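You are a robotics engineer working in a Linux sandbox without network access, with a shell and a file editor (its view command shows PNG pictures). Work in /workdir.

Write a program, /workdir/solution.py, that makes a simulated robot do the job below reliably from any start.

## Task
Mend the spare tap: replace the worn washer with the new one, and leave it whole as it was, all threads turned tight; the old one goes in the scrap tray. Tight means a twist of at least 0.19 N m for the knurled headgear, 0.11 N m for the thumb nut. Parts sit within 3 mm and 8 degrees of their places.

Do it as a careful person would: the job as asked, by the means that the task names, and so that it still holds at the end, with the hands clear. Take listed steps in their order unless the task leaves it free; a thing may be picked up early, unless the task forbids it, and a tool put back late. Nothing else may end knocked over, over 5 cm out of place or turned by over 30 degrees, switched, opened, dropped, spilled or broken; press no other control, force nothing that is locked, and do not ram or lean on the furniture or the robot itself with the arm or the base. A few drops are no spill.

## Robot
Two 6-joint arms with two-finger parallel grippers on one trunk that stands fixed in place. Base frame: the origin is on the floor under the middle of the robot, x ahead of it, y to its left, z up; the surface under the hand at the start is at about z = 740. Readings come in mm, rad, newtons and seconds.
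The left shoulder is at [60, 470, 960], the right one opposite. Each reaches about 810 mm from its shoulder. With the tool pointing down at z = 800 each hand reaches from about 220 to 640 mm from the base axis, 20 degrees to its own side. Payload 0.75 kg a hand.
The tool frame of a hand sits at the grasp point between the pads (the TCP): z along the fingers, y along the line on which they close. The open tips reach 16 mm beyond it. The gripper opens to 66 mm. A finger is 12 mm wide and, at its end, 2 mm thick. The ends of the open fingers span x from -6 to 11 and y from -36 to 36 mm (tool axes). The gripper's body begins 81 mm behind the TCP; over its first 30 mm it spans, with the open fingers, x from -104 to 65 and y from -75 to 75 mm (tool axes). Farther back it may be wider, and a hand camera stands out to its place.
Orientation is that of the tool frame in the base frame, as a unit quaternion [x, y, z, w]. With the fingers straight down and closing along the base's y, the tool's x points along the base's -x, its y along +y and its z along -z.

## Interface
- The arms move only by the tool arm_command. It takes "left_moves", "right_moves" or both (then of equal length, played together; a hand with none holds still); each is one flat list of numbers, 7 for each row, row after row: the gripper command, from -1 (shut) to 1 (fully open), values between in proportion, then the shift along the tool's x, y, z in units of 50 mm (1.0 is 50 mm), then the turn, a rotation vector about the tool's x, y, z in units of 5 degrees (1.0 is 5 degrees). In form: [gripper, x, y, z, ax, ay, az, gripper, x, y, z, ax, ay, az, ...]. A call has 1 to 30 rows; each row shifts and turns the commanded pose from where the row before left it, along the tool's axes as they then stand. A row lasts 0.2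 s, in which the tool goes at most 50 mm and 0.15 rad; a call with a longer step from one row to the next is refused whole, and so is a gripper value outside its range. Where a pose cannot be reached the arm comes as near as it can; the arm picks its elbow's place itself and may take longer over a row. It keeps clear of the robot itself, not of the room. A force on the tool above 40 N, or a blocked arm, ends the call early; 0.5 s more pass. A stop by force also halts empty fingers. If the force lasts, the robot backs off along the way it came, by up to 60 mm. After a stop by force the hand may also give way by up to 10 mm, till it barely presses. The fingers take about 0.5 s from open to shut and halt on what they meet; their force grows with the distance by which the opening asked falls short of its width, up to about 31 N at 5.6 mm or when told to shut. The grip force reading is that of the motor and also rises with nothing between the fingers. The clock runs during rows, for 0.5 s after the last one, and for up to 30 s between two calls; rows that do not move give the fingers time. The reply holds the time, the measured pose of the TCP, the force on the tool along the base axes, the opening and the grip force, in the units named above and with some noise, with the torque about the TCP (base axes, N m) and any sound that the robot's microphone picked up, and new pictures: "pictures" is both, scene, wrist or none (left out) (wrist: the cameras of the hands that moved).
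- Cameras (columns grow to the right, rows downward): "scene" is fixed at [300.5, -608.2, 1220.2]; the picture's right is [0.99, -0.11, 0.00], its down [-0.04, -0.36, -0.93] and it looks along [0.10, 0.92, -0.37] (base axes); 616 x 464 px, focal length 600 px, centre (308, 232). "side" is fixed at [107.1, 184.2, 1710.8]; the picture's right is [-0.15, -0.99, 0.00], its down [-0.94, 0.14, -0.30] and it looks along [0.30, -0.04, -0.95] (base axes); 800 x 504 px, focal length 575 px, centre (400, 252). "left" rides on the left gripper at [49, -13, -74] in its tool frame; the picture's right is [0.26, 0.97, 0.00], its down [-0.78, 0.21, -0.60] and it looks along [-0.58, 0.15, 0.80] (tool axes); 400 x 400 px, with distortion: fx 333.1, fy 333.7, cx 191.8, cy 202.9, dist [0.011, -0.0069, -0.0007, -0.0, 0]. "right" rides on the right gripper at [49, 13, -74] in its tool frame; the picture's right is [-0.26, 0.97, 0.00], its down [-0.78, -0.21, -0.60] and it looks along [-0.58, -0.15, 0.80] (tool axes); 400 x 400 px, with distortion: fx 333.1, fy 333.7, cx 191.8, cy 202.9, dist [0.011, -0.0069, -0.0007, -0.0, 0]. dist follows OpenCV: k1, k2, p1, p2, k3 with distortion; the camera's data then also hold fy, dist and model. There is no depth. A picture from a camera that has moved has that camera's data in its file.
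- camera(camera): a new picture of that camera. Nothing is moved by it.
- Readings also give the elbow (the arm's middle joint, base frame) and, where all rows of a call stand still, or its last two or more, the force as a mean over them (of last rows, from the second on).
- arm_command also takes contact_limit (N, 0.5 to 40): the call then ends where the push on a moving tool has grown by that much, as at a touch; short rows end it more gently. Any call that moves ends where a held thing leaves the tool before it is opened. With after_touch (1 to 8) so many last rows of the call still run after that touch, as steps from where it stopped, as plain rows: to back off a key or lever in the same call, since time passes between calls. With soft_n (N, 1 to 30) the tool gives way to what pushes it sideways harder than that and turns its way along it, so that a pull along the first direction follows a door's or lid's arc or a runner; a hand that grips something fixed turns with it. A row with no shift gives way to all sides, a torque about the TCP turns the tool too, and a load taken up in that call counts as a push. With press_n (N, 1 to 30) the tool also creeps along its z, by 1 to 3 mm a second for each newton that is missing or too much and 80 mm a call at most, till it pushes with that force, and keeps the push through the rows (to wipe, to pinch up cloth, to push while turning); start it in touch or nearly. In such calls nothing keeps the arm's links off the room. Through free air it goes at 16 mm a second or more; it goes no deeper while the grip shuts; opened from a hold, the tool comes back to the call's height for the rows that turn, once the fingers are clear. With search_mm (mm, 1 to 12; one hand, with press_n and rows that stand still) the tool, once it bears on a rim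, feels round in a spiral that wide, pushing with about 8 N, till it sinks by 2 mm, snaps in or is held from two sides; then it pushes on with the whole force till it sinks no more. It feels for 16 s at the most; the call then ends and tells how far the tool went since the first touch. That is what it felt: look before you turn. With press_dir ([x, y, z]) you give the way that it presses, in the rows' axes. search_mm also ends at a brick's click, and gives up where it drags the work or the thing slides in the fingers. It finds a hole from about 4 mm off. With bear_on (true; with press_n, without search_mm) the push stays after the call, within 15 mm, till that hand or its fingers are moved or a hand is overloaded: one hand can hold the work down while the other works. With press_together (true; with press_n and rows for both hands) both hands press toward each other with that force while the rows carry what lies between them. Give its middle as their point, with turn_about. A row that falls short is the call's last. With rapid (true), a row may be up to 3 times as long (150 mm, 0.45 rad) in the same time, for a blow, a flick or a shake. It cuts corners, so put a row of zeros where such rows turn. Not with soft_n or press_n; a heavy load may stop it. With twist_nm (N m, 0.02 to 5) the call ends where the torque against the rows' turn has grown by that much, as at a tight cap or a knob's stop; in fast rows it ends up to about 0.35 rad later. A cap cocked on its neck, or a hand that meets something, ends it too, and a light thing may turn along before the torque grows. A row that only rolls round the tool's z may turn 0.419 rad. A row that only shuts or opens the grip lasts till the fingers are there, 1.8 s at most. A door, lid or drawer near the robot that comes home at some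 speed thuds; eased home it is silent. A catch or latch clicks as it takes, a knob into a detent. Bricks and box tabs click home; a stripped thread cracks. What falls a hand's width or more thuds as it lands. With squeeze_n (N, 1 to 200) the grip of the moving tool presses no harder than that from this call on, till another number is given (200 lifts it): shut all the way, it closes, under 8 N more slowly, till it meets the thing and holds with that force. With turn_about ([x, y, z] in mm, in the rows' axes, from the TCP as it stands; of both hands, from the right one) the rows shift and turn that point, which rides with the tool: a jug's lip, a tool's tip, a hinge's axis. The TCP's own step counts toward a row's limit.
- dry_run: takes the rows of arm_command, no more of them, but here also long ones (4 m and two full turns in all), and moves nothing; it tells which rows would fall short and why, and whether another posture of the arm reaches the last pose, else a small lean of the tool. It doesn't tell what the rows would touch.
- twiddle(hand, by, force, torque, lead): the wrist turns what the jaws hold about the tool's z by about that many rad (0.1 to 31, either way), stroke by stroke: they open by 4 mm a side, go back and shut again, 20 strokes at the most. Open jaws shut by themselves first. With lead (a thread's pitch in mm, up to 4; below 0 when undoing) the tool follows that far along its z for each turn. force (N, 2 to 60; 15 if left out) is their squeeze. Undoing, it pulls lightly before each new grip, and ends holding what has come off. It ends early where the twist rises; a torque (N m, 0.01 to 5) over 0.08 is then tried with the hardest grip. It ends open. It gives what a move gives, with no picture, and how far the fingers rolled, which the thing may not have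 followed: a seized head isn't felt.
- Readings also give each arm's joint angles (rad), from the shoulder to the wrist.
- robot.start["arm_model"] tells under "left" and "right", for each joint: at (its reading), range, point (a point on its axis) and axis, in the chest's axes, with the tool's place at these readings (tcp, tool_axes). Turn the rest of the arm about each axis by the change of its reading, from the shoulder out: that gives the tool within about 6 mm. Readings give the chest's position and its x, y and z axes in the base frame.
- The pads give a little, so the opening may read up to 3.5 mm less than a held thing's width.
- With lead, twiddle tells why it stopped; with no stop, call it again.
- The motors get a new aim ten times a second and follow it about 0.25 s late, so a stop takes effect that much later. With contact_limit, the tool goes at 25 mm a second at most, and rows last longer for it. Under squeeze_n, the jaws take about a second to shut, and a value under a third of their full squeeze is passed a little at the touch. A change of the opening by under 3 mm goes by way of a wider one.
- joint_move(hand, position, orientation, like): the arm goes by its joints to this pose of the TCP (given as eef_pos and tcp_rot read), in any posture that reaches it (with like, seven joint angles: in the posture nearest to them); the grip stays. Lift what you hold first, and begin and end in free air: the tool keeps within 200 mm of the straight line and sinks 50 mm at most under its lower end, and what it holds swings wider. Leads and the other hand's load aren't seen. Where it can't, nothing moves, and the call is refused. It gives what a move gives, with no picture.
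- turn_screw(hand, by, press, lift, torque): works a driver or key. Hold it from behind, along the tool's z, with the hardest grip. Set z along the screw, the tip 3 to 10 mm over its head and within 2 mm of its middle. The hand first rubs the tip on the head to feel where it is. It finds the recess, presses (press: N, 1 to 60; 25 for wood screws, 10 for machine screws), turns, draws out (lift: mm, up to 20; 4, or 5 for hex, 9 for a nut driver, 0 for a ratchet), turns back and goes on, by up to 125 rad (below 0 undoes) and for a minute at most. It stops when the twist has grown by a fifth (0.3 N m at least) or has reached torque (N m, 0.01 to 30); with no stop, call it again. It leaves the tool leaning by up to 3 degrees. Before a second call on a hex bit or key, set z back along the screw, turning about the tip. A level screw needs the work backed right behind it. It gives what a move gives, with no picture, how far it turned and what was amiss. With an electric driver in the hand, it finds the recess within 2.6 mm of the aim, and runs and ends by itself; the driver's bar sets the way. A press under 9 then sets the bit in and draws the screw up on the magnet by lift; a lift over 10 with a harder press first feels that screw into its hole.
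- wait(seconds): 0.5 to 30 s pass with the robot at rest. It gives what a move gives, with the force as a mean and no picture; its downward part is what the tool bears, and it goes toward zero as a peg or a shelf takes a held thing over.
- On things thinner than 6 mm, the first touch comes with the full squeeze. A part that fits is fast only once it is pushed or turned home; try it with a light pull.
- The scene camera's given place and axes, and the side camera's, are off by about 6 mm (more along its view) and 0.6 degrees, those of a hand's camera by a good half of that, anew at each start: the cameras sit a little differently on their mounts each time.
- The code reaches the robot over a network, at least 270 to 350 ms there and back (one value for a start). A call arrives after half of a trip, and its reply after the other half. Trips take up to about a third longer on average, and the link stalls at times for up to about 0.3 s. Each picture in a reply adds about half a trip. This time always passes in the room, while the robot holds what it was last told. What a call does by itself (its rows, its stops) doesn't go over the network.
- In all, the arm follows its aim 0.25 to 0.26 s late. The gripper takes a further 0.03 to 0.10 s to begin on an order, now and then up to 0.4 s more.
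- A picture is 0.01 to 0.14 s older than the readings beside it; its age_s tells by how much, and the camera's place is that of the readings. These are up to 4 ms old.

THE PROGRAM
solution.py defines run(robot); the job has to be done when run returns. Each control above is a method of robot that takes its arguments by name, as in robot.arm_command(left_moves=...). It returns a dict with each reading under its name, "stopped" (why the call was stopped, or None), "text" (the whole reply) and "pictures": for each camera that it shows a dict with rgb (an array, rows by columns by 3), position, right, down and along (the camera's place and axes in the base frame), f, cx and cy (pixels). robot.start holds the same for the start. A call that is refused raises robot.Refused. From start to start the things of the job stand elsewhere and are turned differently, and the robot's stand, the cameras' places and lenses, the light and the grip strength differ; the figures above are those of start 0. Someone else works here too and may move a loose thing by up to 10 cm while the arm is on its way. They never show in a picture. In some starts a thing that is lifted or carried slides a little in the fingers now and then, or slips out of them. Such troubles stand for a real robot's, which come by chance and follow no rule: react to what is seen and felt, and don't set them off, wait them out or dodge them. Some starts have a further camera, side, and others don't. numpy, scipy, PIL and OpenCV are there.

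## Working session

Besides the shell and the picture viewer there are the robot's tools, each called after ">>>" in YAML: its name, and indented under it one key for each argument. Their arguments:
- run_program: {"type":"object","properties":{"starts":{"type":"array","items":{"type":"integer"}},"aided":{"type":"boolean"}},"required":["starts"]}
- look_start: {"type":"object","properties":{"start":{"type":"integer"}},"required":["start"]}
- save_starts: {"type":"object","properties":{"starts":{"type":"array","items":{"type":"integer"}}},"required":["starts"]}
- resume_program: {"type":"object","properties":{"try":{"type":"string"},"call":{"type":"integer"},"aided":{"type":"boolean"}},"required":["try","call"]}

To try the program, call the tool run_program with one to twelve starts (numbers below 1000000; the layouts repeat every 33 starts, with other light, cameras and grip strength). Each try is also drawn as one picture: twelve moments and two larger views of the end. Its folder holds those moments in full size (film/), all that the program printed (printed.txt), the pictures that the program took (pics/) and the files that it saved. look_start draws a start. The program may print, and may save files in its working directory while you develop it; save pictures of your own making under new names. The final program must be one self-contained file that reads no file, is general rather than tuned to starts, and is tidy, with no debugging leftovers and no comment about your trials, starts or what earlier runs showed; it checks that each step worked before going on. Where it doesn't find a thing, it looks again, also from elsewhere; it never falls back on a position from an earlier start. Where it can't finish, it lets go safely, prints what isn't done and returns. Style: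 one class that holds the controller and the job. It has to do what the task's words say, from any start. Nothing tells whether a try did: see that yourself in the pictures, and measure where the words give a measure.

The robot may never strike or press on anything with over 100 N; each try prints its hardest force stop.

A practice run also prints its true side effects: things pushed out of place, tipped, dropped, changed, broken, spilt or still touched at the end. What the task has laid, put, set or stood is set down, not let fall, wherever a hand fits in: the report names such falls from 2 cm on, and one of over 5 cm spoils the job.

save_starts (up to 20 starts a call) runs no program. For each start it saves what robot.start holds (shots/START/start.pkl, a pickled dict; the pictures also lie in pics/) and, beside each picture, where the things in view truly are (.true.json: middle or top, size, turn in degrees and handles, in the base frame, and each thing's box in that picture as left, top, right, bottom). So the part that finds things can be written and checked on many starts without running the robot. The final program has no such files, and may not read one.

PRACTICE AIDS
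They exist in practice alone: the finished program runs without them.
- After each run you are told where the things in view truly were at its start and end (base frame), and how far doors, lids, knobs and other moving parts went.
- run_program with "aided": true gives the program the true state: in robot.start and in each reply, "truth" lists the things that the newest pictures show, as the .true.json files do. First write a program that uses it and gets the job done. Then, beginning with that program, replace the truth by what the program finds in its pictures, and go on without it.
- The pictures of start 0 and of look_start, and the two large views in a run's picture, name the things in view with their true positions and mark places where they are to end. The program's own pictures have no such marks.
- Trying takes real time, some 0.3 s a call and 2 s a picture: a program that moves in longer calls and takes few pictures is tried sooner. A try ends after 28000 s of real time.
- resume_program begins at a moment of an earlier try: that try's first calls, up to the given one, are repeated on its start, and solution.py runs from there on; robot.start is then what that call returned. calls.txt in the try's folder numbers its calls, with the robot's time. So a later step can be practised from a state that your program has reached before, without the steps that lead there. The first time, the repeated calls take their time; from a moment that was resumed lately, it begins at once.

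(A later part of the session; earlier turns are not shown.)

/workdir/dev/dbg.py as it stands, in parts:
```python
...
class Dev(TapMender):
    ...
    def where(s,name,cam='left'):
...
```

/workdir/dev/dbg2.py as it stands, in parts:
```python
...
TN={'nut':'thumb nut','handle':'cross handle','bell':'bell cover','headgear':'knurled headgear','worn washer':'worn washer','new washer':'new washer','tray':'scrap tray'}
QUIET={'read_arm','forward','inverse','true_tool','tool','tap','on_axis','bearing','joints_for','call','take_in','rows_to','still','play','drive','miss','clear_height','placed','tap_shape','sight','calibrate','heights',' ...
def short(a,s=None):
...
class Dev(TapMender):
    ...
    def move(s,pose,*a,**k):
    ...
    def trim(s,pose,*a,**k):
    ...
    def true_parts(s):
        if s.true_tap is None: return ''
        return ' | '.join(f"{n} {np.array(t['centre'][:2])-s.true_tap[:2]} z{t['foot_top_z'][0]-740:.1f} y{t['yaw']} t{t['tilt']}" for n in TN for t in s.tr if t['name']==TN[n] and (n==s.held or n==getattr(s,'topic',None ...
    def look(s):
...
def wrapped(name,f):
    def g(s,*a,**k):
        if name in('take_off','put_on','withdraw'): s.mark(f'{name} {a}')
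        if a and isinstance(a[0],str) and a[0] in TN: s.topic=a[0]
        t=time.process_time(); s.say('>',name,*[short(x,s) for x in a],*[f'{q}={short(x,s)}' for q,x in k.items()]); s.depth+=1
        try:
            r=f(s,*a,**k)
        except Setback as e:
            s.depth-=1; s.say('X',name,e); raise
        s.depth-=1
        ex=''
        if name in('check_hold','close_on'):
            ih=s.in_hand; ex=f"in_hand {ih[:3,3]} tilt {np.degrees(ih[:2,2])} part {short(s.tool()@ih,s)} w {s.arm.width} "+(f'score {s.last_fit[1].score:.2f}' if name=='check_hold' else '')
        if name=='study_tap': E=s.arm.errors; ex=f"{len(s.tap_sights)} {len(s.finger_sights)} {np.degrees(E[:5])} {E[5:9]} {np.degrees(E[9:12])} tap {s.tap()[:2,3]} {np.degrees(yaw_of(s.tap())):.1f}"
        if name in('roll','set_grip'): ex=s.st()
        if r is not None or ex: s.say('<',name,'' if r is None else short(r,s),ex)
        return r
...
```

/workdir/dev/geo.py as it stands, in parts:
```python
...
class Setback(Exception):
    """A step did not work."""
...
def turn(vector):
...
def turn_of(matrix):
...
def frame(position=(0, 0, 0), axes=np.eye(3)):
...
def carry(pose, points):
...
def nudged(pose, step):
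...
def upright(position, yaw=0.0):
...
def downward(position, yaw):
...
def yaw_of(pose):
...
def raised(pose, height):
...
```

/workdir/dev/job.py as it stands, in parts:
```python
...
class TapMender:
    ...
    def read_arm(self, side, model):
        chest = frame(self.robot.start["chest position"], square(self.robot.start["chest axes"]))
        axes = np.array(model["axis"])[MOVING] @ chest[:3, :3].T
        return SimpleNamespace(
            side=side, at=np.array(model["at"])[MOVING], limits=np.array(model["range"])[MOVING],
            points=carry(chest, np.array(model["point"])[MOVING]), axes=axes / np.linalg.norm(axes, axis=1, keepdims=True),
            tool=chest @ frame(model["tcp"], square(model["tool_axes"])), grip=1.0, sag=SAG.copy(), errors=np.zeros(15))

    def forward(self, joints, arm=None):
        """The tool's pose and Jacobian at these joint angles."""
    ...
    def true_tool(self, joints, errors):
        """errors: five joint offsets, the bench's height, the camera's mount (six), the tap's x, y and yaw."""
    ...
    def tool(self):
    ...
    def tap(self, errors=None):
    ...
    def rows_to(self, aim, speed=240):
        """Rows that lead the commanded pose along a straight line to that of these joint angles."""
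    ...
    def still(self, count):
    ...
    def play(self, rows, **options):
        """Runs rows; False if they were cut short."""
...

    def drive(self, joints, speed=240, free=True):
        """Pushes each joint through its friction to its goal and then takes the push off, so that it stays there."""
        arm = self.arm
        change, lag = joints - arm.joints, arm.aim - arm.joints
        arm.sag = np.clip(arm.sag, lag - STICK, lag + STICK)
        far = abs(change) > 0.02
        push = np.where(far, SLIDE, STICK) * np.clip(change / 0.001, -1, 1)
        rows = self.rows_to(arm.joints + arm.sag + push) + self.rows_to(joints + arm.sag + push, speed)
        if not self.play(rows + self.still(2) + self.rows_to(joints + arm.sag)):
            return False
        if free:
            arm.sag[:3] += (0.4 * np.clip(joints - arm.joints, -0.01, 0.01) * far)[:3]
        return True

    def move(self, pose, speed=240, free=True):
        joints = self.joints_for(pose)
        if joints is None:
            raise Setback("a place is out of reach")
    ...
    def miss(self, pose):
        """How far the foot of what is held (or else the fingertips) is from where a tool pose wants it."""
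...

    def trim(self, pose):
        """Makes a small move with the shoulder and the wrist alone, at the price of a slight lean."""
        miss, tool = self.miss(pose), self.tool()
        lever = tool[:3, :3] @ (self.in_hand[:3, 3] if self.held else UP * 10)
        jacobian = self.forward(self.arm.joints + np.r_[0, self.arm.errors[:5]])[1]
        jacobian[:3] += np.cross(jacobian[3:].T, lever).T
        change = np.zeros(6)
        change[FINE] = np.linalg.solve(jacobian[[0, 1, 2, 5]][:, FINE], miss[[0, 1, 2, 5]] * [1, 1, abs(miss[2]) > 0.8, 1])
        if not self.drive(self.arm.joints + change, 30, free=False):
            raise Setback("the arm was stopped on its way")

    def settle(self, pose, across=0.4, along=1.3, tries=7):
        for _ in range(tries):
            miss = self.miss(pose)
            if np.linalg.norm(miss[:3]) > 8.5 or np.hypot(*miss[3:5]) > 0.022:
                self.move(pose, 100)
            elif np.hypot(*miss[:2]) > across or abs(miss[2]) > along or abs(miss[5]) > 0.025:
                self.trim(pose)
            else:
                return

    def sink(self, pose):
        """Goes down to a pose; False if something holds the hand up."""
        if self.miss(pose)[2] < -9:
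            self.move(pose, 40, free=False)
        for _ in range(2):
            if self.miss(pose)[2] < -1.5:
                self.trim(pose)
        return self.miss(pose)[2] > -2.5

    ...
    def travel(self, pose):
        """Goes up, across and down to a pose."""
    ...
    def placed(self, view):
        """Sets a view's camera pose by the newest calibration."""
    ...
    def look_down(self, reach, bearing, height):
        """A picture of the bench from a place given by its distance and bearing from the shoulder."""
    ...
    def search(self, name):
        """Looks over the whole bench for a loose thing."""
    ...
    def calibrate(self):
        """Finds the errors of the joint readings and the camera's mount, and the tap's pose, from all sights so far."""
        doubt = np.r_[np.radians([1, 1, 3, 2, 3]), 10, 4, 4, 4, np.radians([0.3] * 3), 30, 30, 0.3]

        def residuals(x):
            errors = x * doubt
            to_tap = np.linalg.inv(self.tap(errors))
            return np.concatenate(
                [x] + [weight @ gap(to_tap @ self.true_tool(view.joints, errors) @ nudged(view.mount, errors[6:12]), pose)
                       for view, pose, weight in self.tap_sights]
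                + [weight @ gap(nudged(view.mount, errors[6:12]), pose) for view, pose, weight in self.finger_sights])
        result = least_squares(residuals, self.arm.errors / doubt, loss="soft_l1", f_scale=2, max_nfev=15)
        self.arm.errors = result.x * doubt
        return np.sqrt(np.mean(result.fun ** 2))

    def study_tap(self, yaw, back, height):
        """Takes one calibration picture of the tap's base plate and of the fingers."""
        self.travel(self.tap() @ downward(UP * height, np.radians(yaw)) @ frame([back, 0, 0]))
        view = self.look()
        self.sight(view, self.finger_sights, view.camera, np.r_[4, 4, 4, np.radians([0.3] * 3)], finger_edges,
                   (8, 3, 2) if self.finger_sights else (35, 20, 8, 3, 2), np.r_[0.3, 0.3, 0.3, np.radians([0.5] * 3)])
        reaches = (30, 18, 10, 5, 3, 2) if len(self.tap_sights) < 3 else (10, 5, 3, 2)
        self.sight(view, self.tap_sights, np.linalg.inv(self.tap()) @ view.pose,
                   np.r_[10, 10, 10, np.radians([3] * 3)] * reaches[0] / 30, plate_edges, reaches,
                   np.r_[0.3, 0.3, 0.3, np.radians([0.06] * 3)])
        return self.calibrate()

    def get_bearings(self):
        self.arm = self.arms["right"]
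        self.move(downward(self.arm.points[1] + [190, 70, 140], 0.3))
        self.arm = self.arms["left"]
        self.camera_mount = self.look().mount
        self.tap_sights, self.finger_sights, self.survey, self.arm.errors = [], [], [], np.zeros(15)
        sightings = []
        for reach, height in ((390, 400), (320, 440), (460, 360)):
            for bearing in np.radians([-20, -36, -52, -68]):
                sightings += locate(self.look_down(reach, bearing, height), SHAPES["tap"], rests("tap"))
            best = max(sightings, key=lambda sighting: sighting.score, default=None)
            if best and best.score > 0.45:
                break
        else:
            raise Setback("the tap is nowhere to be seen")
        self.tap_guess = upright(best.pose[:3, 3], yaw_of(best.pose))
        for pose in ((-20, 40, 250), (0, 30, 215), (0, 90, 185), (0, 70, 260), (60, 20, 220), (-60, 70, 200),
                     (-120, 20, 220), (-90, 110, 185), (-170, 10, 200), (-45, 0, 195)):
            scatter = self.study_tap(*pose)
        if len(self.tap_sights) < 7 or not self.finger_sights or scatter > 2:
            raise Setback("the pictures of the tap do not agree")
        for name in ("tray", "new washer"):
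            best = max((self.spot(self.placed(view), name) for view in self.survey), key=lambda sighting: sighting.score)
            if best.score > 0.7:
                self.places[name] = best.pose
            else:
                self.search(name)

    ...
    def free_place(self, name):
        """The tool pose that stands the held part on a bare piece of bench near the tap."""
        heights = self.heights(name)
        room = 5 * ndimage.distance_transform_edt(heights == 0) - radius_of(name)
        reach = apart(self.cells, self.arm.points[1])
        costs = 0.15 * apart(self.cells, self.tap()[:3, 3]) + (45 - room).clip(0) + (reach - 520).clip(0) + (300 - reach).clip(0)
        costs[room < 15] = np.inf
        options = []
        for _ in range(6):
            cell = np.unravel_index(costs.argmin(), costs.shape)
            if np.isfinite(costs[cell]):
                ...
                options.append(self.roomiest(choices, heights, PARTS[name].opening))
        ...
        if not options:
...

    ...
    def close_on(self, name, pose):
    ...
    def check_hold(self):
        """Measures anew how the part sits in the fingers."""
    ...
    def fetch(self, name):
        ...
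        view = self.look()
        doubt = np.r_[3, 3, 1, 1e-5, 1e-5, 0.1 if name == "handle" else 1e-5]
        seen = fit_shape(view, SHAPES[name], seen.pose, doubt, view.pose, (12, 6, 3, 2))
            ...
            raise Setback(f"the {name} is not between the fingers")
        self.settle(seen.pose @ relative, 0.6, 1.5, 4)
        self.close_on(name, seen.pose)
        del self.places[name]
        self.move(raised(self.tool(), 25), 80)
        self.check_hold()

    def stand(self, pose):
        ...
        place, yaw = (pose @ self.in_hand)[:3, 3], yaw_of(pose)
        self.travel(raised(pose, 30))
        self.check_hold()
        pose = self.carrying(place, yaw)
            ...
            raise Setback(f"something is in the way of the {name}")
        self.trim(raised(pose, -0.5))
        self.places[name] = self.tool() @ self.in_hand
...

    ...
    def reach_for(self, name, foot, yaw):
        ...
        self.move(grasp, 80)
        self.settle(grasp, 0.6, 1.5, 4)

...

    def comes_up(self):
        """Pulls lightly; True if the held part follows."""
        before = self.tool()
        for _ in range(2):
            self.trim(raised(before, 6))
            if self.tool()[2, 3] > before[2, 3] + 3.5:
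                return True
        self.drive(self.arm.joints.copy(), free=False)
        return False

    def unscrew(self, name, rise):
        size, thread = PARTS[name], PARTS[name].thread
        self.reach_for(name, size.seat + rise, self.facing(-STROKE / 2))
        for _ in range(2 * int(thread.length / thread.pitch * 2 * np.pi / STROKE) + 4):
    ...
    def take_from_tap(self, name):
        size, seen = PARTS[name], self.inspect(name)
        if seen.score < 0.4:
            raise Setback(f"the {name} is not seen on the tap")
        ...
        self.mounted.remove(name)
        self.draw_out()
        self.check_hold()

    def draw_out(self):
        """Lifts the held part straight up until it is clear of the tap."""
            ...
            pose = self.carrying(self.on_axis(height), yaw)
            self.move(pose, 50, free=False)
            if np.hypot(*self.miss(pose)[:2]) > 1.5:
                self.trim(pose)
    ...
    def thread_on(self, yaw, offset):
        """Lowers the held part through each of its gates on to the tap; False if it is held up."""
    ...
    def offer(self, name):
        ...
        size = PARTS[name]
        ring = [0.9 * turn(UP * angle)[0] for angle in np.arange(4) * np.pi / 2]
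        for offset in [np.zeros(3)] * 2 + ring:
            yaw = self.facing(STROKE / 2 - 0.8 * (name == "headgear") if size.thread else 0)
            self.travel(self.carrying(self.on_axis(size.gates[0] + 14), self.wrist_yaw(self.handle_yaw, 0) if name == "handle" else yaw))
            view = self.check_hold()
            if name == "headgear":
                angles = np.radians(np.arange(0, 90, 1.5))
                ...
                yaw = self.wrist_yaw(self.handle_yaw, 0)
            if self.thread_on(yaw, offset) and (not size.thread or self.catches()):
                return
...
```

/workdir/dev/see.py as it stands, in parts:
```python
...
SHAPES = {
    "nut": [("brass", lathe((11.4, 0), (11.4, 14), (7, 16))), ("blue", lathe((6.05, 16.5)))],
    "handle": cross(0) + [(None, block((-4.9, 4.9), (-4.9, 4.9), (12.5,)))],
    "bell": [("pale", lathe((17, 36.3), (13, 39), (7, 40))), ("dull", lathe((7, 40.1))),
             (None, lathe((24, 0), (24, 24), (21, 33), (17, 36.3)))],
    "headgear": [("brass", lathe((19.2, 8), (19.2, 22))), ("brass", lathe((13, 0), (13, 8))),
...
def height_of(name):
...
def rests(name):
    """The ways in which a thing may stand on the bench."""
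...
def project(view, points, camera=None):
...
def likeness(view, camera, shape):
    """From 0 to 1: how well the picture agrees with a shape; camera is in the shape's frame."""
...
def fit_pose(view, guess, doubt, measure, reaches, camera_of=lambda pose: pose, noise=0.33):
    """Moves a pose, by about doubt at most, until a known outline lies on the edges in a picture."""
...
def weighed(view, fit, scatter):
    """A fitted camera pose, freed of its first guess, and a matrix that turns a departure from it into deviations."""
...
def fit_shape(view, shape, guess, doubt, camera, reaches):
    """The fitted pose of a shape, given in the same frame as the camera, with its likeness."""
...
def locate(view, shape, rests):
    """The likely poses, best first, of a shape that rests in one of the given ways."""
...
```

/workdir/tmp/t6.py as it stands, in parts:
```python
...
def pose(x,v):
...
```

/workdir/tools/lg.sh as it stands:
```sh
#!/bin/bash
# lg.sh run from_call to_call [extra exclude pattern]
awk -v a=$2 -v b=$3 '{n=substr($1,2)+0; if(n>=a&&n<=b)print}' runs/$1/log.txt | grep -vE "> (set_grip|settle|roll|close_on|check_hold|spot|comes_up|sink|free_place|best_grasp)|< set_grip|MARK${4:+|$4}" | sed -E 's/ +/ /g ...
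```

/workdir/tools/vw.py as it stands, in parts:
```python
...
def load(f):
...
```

View /workdir/tmp/a.png

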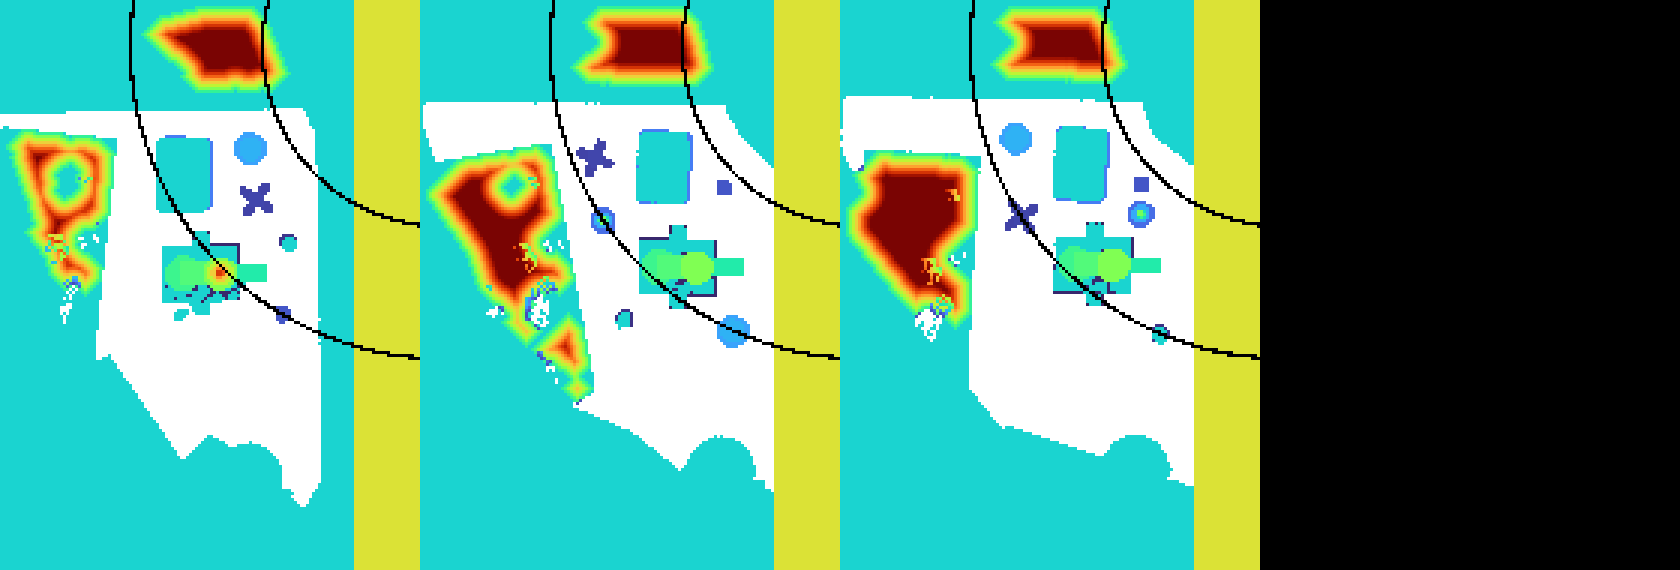

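```bash
cd /workdir && cat > tools/moved.py <<'E'
import sys,glob,pickle,numpy as np
TN={'thumb nut':'nut','cross handle':'handle','bell cover':'bell','knurled headgear':'headgear','worn washer':'worn washer','new washer':'new washer','scrap tray':'tray'}
for run in sys.argv[1:]:
    last={}
    for f in sorted(glob.glob(run+'/v*.pkl')):
        v=pickle.load(open(f,'rb'))
        if v['held']: last.pop(v['held'],None)
        for t in v['tr'] or []:
            n=TN.get(t['name'],t['name']); c=np.array(t['centre'])
            if n==v['held'] : continue
            if n in last and np.linalg.norm(c-last[n][1])>6 and last[n][1][2]<790: print(run,n,'moved between views',last[n][0],v['k'],last[n][1],c,'tilt',t['tilt'])
            last[n]=(v['k'],c)
E
python tools/moved.py runs/028_start?
```

```text
Traceback (most recent call last):
  File "/workdir/tools/moved.py", line 9, in <module>
    n=TN.get(t['name'],t['name']); c=np.array(t['centre'])
                                              ~^^^^^^^^^^
KeyError: 'centre'
```

```bash
cd /workdir && sed -i "s/for t in v\['tr'\] or \[\]:/for t in [t for t in v['tr'] or [] if 'centre' in t]:/" tools/moved.py && python tools/moved.py runs/028_start?; grep -E "look 5[3-6]" runs/028_start3/log.txt | cut -c1-100; python - <<'E'
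import pickle
for k in range(18,58):
    v=pickle.load(open(f'/workdir/runs/028_start3/v{k:03d}.pkl','rb'))
    print([(k,t['centre'][:2]) for t in v['tr'] if t['name']=='thumb nut'] or '',end='')
E
```

```text
runs/028_start3 nut moved between views 37 38 [293. 236. 748.] [303. 290. 748.] tilt 0
[404 851s]          · look 53 handle [156.  75.] z22.0 y-124.0 t0
[407 859s]          · look 54 handle [ 1. -1.] z161.0 y-91.0 t1
[429 901s]        · look 55 handle [0. 0.] z124.0 y-90.0 t0
[433 911s]        · look 56 nut [-33. 190.] z0.0 y-15.0 t0
[(18, [293.0, 238.0])][(19, [293.0, 236.0])][(20, [293.0, 236.0])][(21, [293.0, 236.0])][(22, [293.0, 236.0])][(23, [293.0, 236.0])][(24, [293.0, 236.0])][(25, [293.0, 236.0])][(26, [293.0, 236.0])][(27, [293.0, 236.0])][(28, [293.0, 236.0])][(29, [293.0, 236.0])][(30, [293.0, 236.0])][(31, [293.0, 236.0])][(32, [293.0, 236.0])][(33, [293.0, 236.0])][(34, [293.0, 236.0])][(35, [293.0, 236.0])][(36, [293.0, 236.0])][(37, [293.0, 236.0])][(38, [303.0, 290.0])][(39, [303.0, 290.0])][(40, [303.0, 290.0])][(41, [303.0, 290.0])][(42, [303.0, 290.0])][(43, [303.0, 290.0])][(44, [303.0, 290.0])][(45, [303.0, 290.0])][(46, [303.0, 290.0])][(47, [303.0, 290.0])][(48, [303.0, 290.0])][(49, [303.0, 290.0])][(50, [303.0, 290.0])][(51, [303.0, 290.0])][(52, [303.0, 290.0])][(53, [303.0, 290.0])][(54, [303.0, 290.0])][(55, [303.0, 290.0])][(56, [303.0, 290.0])][(57, [303.0, 290.0])]
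```

```bash
cd /workdir && python - <<'E'
import re
s=open('dev/job.py').read()
def sub(name,new):
    global s
    m=re.search(r'^    (@staticmethod\n    )?def '+name+r'\(.*?(?=^    def |^    @|^    # ----|^def |\Z)',s,re.S|re.M)
    assert m,name
    s=s[:m.start()]+new.strip('\n')+'\n\n'+s[m.end():] if new.strip() else s[:m.start()]+s[m.end():]
s=s.replace("grip=1.0, sag=SAG.copy(), errors=np.zeros(15))","grip=1.0, sag=SAG.copy(), stick=STICK.copy(),\n            errors=np.zeros(15))")
sub('drive','''
    def drive(self, joints, speed=240, free=True):
        """Pushes each joint through its friction to its goal and then takes the push off, so that it stays there.
        In free air, what is left of the way teaches the joints' sag and friction."""
        arm = self.arm
        change = joints - arm.joints
        way = np.clip(change / 0.001, -1, 1)
        push = way * arm.stick * np.where(abs(change) > 0.02, SLIDE / STICK, 1)
        rows = self.rows_to(arm.joints + arm.sag + push) + self.rows_to(joints + arm.sag + push, speed)
        if not self.play(rows + self.still(2) + self.rows_to(joints + arm.sag)):
            return False
        if free:
            left = np.clip(joints - arm.joints, -0.01, 0.01)
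            arm.sag += 0.35 * left
            arm.stick = np.clip(arm.stick + 0.1 * left * way, 0.6 * STICK, 1.5 * STICK)
        return True
''')
s=s.replace("    def trim(self, pose):","    def trim(self, pose, free=True):").replace("if not self.drive(self.arm.joints + change, 30, free=False):","if not self.drive(self.arm.joints + change, 30, free):")
s=s.replace("def settle(self, pose, across=0.4, along=1.3, tries=7):","def settle(self, pose, across=0.6, along=1.5, tries=5):")
s=s.replace("""            if self.miss(pose)[2] < -1.5:
                self.trim(pose)""","""            if self.miss(pose)[2] < -1.5:
                self.trim(pose, free=False)""")
sub('sight','')
sub('study_tap','''
    def sight_tap(self, view, tap, doubt, reaches):
        """Fits the camera's pose to the base plate of a tap at about this pose."""
        fit = fit_pose(view, np.linalg.inv(tap) @ view.pose, doubt * np.r_[1, 1, 1, 0.004, 0.004, 0.004], plate_edges, reaches)
        if fit and fit.count > 40 and fit.share > 0.75:
            return (view, *weighed(view, fit, np.r_[0.3, 0.3, 0.3, np.radians([0.06] * 3)]))

    def sight_fingers(self, view):
        reaches = (8, 3, 2) if self.finger_sights else (35, 20, 8, 3, 2)
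        fit = fit_pose(view, view.camera, np.r_[4, 4, 4, np.radians([0.3] * 3)], finger_edges, reaches)
        if fit and fit.count > 30 and fit.share > 0.7:
            return (view, *weighed(view, fit, np.r_[0.3, 0.3, 0.3, np.radians([0.5] * 3)]))

    def find_tap(self):
        """Looks over the bench until the tap shows, and calibrates roughly on it."""
        for reach, height in ((390, 400), (460, 380), (320, 440)):
            for bearing in np.radians([-20, -34, -48, -62, -76]):
                view = self.look_down(reach, bearing, height)
                for seen in locate(view, SHAPES["tap"], rests("tap"))[:2]:
                    sight = self.sight_tap(view, seen.pose, 30, (8, 5, 3, 2))
                    if sight and likeness(view, sight[1], SHAPES["tap"]) > 0.4:
                        self.tap_guess = upright(seen.pose[:3, 3], yaw_of(seen.pose))
                        self.tap_sights.append(sight)
            if self.tap_sights:
                return self.calibrate()
        raise Setback("the tap is nowhere to be seen")

    def study_tap(self, yaw, back, height):
        """Takes one calibration picture of the tap's base plate and of the fingers."""
        self.travel(self.tap() @ downward(UP * height, np.radians(yaw)) @ frame([back, 0, 0]))
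        view = self.look()
        reaches = (20, 10, 5, 3, 2) if len(self.tap_sights) < 5 else (10, 5, 3, 2)
        self.tap_sights += filter(None, [self.sight_tap(view, self.tap(), reaches[0] / 2, reaches)])
        self.finger_sights += filter(None, [self.sight_fingers(view)])
        return self.calibrate()
''')
a=s.index("        sightings = []\n        for reach, height in ((390, 400), (320, 440)"); b=s.index("        for pose in ((-20, 40, 250)")
s=s[:a]+"        self.find_tap()\n"+s[b:]
s=s.replace("len(self.tap_sights) < 7","len(self.tap_sights) < 8")
s=s.replace("np.radians([1, 1, 3, 2, 3]), 10, 4, 4, 4, np.radians([0.3] * 3), 30, 30, 0.3]","np.radians([1, 1, 3.5, 3.5, 3.5]), 8, 4, 4, 4, np.radians([0.3] * 3), 60, 60, 0.3]")
s=s.replace("(reach - 520).clip(0)","(reach - 540).clip(0)")
sub('check_hold','''
    def has_slid(self, view):
        """True if the held part shows elsewhere in the fingers than it should; its new pose is then taken over."""
        shape, twist = SHAPES[self.held], 0.08 if self.held == "handle" else 1e-5
        same = fit_shape(view, shape, self.in_hand, np.r_[0.3, 0.3, 0.3, 1e-5, 1e-5, twist / 4], view.camera, (3, 2))
        moved = fit_shape(view, shape, self.in_hand, np.r_[3, 0.5, 4, 0.015, 0.06, twist], view.camera, (14, 8, 4, 2))
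        ends = UP * np.array([[0], [height_of(self.held) / 2]])
        before, after = (project(view, carry(pose, ends), view.camera) for pose in (self.in_hand, moved.pose))
        self.note = (same.score, moved.score, np.linalg.norm(after - before, axis=1), moved.pose[:3, 3] - self.in_hand[:3, 3])
        if max(same.score, moved.score) < 0.3:
            raise Setback(f"the {self.held} is not seen in the fingers")
        if np.linalg.norm(after - before, axis=1).max() < 4 or moved.score < same.score + 0.04:
            return False
        self.in_hand = moved.pose
        return True
''')
s=s.replace("""        doubt = np.r_[3, 3, 1, 1e-5, 1e-5, 0.1 if name == "handle" else 1e-5]""","""        doubt = np.r_[3, 3, 1e-3, 1e-5, 1e-5, 0.1 if name == "handle" else 1e-5]""")
s=s.replace("""        self.settle(seen.pose @ relative, 0.6, 1.5, 4)
        self.close_on(name, seen.pose)
        del self.places[name]
        self.move(raised(self.tool(), 25), 80)
        self.check_hold()
""","""        self.settle(seen.pose @ relative, 0.8, 1.5, 4)
        self.close_on(name, seen.pose)
        view = self.look()
        self.in_hand = np.linalg.inv(self.tool()) @ fit_shape(view, SHAPES[name], seen.pose, doubt / 2, view.pose, (5, 3, 2)).pose
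        del self.places[name]
        self.move(raised(self.tool(), 25), 80)
        self.has_slid(self.look())
""")
s=s.replace("""        self.travel(raised(pose, 30))
        self.check_hold()""","""        self.travel(raised(pose, 30))
        self.has_slid(self.look())""")
s=s.replace("self.trim(raised(pose, -0.5))","self.trim(raised(pose, -0.5), free=False)")
s=s.replace("""        self.draw_out()
        self.check_hold()""","""        self.draw_out()
        self.has_slid(self.look())""")
s=s.replace("""            view = self.check_hold()
""","""            view = self.look()
            self.has_slid(view)
""")
s=s.replace("self.settle(grasp, 0.6, 1.5, 4)","self.settle(grasp, 0.8, 1.5, 4)")
sub('comes_up','''
    def comes_up(self):
        """Pulls lightly; True if the held part follows."""
        before, sag = self.tool(), self.arm.sag.copy()
        for _ in range(3):
            self.arm.sag[1] -= 0.004
            self.trim(raised(before, 6), free=False)
            if self.tool()[2, 3] > before[2, 3] + 3.5:
                return True
        self.arm.sag = sag
        self.drive(self.arm.joints.copy(), free=False)
        return False
''')
s=s.replace("""            self.move(pose, 50, free=False)
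            if np.hypot(*self.miss(pose)[:2]) > 1.5:""","""            self.move(pose, 50)
            if np.hypot(*self.miss(pose)[:2]) > 2:""")
s=s.replace("""        ring = [0.9 * turn(UP * angle)[0] for angle in np.arange(4) * np.pi / 2]
        for offset in [np.zeros(3)] * 2 + ring:""","""        for offset in ((0, 0), (0, 0), (1, 0), (-1, 0), (0, 1), (0, -1), (2, 0), (-2, 0)):""")
s=s.replace("if self.thread_on(yaw, offset) and","if self.thread_on(yaw, turn(UP * yaw) @ np.r_[offset, 0]) and")
s=s.replace("seen.score < 0.4","seen.score < 0.3")
open('dev/job.py','w').write(s)
d=open('dev/dbg2.py').read()
d=d.replace("'check_hold','close_on'","'has_slid','close_on'").replace("(f'score {s.last_fit[1].score:.2f}' if name=='check_hold' else '')","(' '.join(short(x) for x in s.note) if name=='has_slid' else '')")
d=d.replace("if name=='study_tap':","if name in('study_tap','find_tap'):").replace("'sight','calibrate'","'sight_tap','sight_fingers','look_down','calibrate'")
d=d.replace("""        return ' | '.join(f"{n} {np.array(t['centre'][:2])-s.true_tap[:2]} z""","""        R=turn(UP*(s.bearing(s.tap()[:3,3])-s.bearing(s.true_tap)))[:2,:2]
        return ' | '.join(f"{n} {(R@(np.array(t['centre'][:2])-s.true_tap[:2])).round(1)} z""")
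open('dev/dbg2.py','w').write(d)
E
sed -i 's/check_hold/has_slid/' tools/lg.sh
cat > tmp/b.py <<'E'
import sys,time,pickle; sys.path.insert(0,'/workdir/tools')
from vw import *
from job import *
for s,ks in ((2,range(2,10)),(0,range(2,6)),(1,range(2,6)),(3,range(2,6))):
    class R: start=pickle.load(open(f'shots/{s}/start.pkl','rb'))
    e=TapMender(R)
    for k in ks:
        v=view(f'028_start{s}',k)
        for seen in locate(v,SHAPES['tap'],rests('tap'))[:2]:
            sight=e.sight_tap(v,seen.pose,30,(8,5,3,2)); l=sight and likeness(v,sight[1],SHAPES['tap']); print(s,k,round(seen.score,2),l)
            if sight and l>0.4: e.tap_guess=upright(seen.pose[:3,3],yaw_of(seen.pose)); e.tap_sights.append(sight)
    r=e.calibrate(); E=e.arm.errors; print(r,np.degrees(E[:5]),E[5:9],e.tap()[:3,3],np.degrees(yaw_of(e.tap())))
E
python tmp/b.py
```

```text
2 3 0.27 None
2 4 0.35 0.7929571523023553
2 5 0.0 None
2 7 0.51 0.7498929715151459
2 8 0.44 0.38274648070472056
19.35461935431477 [-0.    0.01  1.52  0.24 -0.77] [0.05 0.12 0.13 0.03] [339.56 110.17 740.  ] -1.2920646491364212
0 2 0.0 0.0
0 3 0.67 0.8128411643485497
0 4 0.75 0.8552958289948014
0.46945126785129626 [ 0.23  0.05  2.83 -0.26 -0.26] [-0.57 -0.55  0.14 -0.11] [432.32  91.43 740.  ] -0.7181465043108808
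1 3 0.0 None
1 4 0.68 0.8076590764631792
1 5 0.49 0.5035855669971231
0.30121826897482046 [ 0.14  0.13 -1.06  0.16  4.23] [-2.12  0.21 -0.63  0.73] [337.01 101.39 740.  ] 0.38680796706208953
3 3 0.0 0.0
3 4 0.66 0.7880452547910453
3 5 0.31 0.43994957714066024
0.49146167676560804 [ 0.12  0.07 -2.73  0.06 -0.6 ] [-0.73 -0.12  0.31  0.15] [341.33 108.41 740.  ] 1.3542239086652237
```

```bash
cd /workdir && cat > tmp/b2.py <<'E'
import sys,time,pickle; sys.path.insert(0,'/workdir/tools')
from vw import *
from job import *
s=2
class R: start=pickle.load(open(f'shots/{s}/start.pkl','rb'))
e=TapMender(R); ims=[]
for k in list(range(2,20)):
    v=view(f'028_start{s}',k); v.pose=e.forward(v.joints)[0]@v.mount
    for seen in locate(v,SHAPES['tap'],rests('tap'))[:1]:
        sight=e.sight_tap(v,seen.pose,30,(8,5,3,2)); l=sight and likeness(v,sight[1],SHAPES['tap'])
        if sight:
            T=v.pose@np.linalg.inv(sight[1]); print(k,l,T[:3,3],np.degrees(turn_of(T[:3,:3])),v.joints)
            if l>0.4: e.tap_guess=upright(seen.pose[:3,3],yaw_of(seen.pose)); e.tap_sights.append(sight)
for i in range(5):
    r=e.calibrate(); E=e.arm.errors; print(r,np.degrees(E[:5]),E[5:9],e.tap()[:3,3],np.degrees(yaw_of(e.tap())))
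E
python tmp/b2.py
```

```text
4 0.7929571523023553 [367.66 127.06 734.85] [ 5.53 -4.24 -0.47] [ 0.91  0.47  1.01 -0.01  2.1  -0.26]
7 0.7498929715151459 [360.41 140.96 718.32] [ 6.56 -2.67 -0.35] [ 0.63  0.21  1.27 -0.    2.1  -0.26]
8 0.38274648070472056 [371.8  132.89 738.73] [-1.4  -1.08 -1.6 ] [ 0.91  0.19  1.26 -0.01  2.11 -0.25]
10 0.7037333610605773 [363.18 124.51 730.46] [ 3.66 -4.14 -2.1 ] [ 0.87  0.17  1.58 -0.    1.39  0.51]
12 0.874940189390157 [355.06 113.55 733.95] [ 4.43 -3.43 -3.33] [0.95 0.08 1.92 0.08 1.05 0.85]
13 0.8092171269021562 [366.52 121.07 737.5 ] [ 4.5  -4.04 -1.71] [0.99 0.17 1.55 0.01 1.33 0.92]
15 0.7753691569127786 [352.32 113.58 730.96] [ 4.92 -3.23 -3.23] [ 0.87  0.04  1.95  0.01  1.03 -0.24]
16 0.7432213145877818 [352.45 120.92 728.05] [ 5.62 -3.42 -2.32] [ 0.79  0.22  1.6   0.    1.3  -1.37]
17 0.6984694117244925 [345.2  117.36 724.77] [ 5.41 -2.84 -3.4 ] [ 0.73  0.09  1.93 -0.03  1.18 -0.88]
18 0.6313856091379166 [351.19 121.14 730.07] [ 5.44 -3.82 -2.33] [ 0.81  0.35  1.48 -0.03  1.39 -2.19]
19 0.7796229830903294 [356.69 119.71 731.96] [ 4.56 -2.56 -2.45] [ 0.84  0.36  1.48 -0.03  1.38  0.01]
3.421388465780713 [-0.13 -0.2   6.37 -0.97 -1.02] [ 1.04  4.74 -1.59 -0.94] [327.84  84.72 740.  ] -1.7278241936075152
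3.3224188932041177 [-0.12 -0.57  6.33 -0.59 -0.98] [-2.66  4.26 -1.78 -2.96] [328.52  84.41 740.  ] -1.7366560578229957
3.3224188932041177 [-0.12 -0.57  6.33 -0.59 -0.98] [-2.66  4.26 -1.78 -2.96] [328.52  84.41 740.  ] -1.7366560578229957
3.3224188932041177 [-0.12 -0.57  6.33 -0.59 -0.98] [-2.66  4.26 -1.78 -2.96] [328.52  84.41 740.  ] -1.7366560578229957
3.3224188932041177 [-0.12 -0.57  6.33 -0.59 -0.98] [-2.66  4.26 -1.78 -2.96] [328.52  84.41 740.  ] -1.7366560578229957
```

```bash
cd /workdir && cat >> tmp/b2.py <<'E'
def show():
  for v,p,w in e.tap_sights:
    g=gap(np.linalg.inv(e.tap())@e.true_tool(v.joints,e.arm.errors)@nudged(v.mount,e.arm.errors[6:12]),p); print(v.k,g[:3],np.degrees(g[3:]),np.linalg.norm(w@g).round(1))
show()
e.tap_sights=e.tap_sights[2:]; print(e.calibrate(),np.degrees(e.arm.errors[:5])); show()
E
python tmp/b2.py | tail -20
```

```text
3.3224188932041177 [-0.12 -0.57  6.33 -0.59 -0.98] [-2.66  4.26 -1.78 -2.96] [328.52  84.41 740.  ] -1.7366560578229957
4 [-0.   -0.44  0.1 ] [ 0.06 -0.   -0.2 ] 2.7
7 [-0.33 -1.14 -0.05] [ 0.12 -0.13 -0.08] 2.6
10 [-2.9   8.44 -4.21] [-1.43 -0.65 -0.14] 21.4
12 [ 0.41 -0.68 -0.19] [ 0.06 -0.    0.14] 2.7
13 [-0.28 -0.47 -0.48] [0.01 0.01 0.02] 2.1
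15 [-0.1  -0.24 -0.05] [-0.01 -0.01  0.13] 1.5
16 [-0.32 -0.33  0.05] [ 0.01 -0.01  0.01] 1.2
17 [-0.31  0.65  0.43] [-0.1  -0.1   0.09] 2.5
18 [0.07 0.15 0.15] [0.06 0.01 0.  ] 1.2
19 [3.98 3.63 0.41] [-0.8   0.78 -0.03] 18.0
3.2593772521940636 [-0.38  0.08  6.26 -1.07  0.17]
10 [-2.99  7.08 -4.31] [-1.35 -0.74 -0.15] 20.2
12 [ 0.64 -0.48 -0.07] [0.16 0.03 0.13] 3.3
13 [-0.65 -1.19 -0.44] [0.06 0.01 0.01] 4.2
15 [-0.44  0.05 -0.18] [-0.07 -0.01  0.1 ] 1.6
16 [-0.8  -0.6  -0.05] [-0.02 -0.02 -0.01] 2.8
17 [-0.07  0.67  0.41] [-0.07 -0.22  0.06] 3.7
18 [0.11 0.1  0.28] [ 0.1  -0.03 -0.03] 1.9
19 [3.06 1.81 0.52] [-0.71  0.61 -0.06] 14.1
```

```bash
cd /workdir && python - <<'E'
s=open('dev/job.py').read()
s=s.replace("""        result = least_squares(residuals, self.arm.errors / doubt, loss="soft_l1", f_scale=2, max_nfev=15)
""","""        result = least_squares(residuals, least_squares(residuals, self.arm.errors / doubt, max_nfev=10).x,
                               loss="soft_l1", f_scale=2, max_nfev=20)
""")
s=s.replace("SHAPES[\"tap\"]) > 0.4:","SHAPES[\"tap\"]) > 0.55:")
s=s.replace("""        self.finger_sights += filter(None, [self.sight_fingers(view)])
        return self.calibrate()""","""        self.finger_sights += filter(None, [self.sight_fingers(view)])
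        self.calibrate()
        return view""")
a=s.index("        for pose in ((-20, 40, 250)"); b=s.index("        if len(self.tap_sights) < 8")
s=s[:a]+"""        views = self.survey + [self.study_tap(*pose) for pose in (
            (-20, 40, 250), (0, 30, 215), (0, 90, 185), (0, 70, 260), (60, 20, 220), (-60, 70, 200), (-120, 20, 220),
            (-90, 110, 185), (-170, 10, 200), (-45, 0, 195))]
        self.tap_sights = list(filter(None, [self.sight_tap(self.placed(view), self.tap(), 3, (5, 3, 2)) for view in views]))
"""+s[b:]
s=s.replace("or scatter > 2:","or self.calibrate() > 2:")
open('dev/job.py','w').write(s)
d=open('dev/dbg2.py').read()
d=d.replace("if name in('study_tap','find_tap'):","if name in('study_tap','find_tap','get_bearings'):").replace("""ex=f"{len(s.tap_sights)} {len""","""ex=f"rms {s.calibrate():.2f} {len(s.tap_sights)} {len""")
open('dev/dbg2.py','w').write(d)
E
python tmp/b.py | grep -v "^[0-3] "; cat > solution.py <<'E'
import sys; sys.path.insert(0,'/workdir/dev')
from dbg2 import run
E
```

```text
0.5551696276850553 [-0.2  -0.33  6.34 -1.02 -1.14] [ 2.37  0.94 -0.68 -0.09] [329.17  81.9  740.  ] -2.0139778527464323
0.4465779845952618 [ 0.36  0.    2.85 -0.35 -0.23] [ 0.16 -1.13  0.57 -0.65] [433.56  90.62 740.  ] -0.6862048090074219
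0.30121826277818914 [ 0.14  0.13 -1.06  0.16  4.23] [-2.12  0.21 -0.63  0.73] [337.01 101.39 740.  ] 0.3868069570493147
0.49146168272350227 [ 0.12  0.07 -2.73  0.06 -0.6 ] [-0.73 -0.12  0.31  0.15] [341.33 108.41 740.  ] 1.3542241528985484
```

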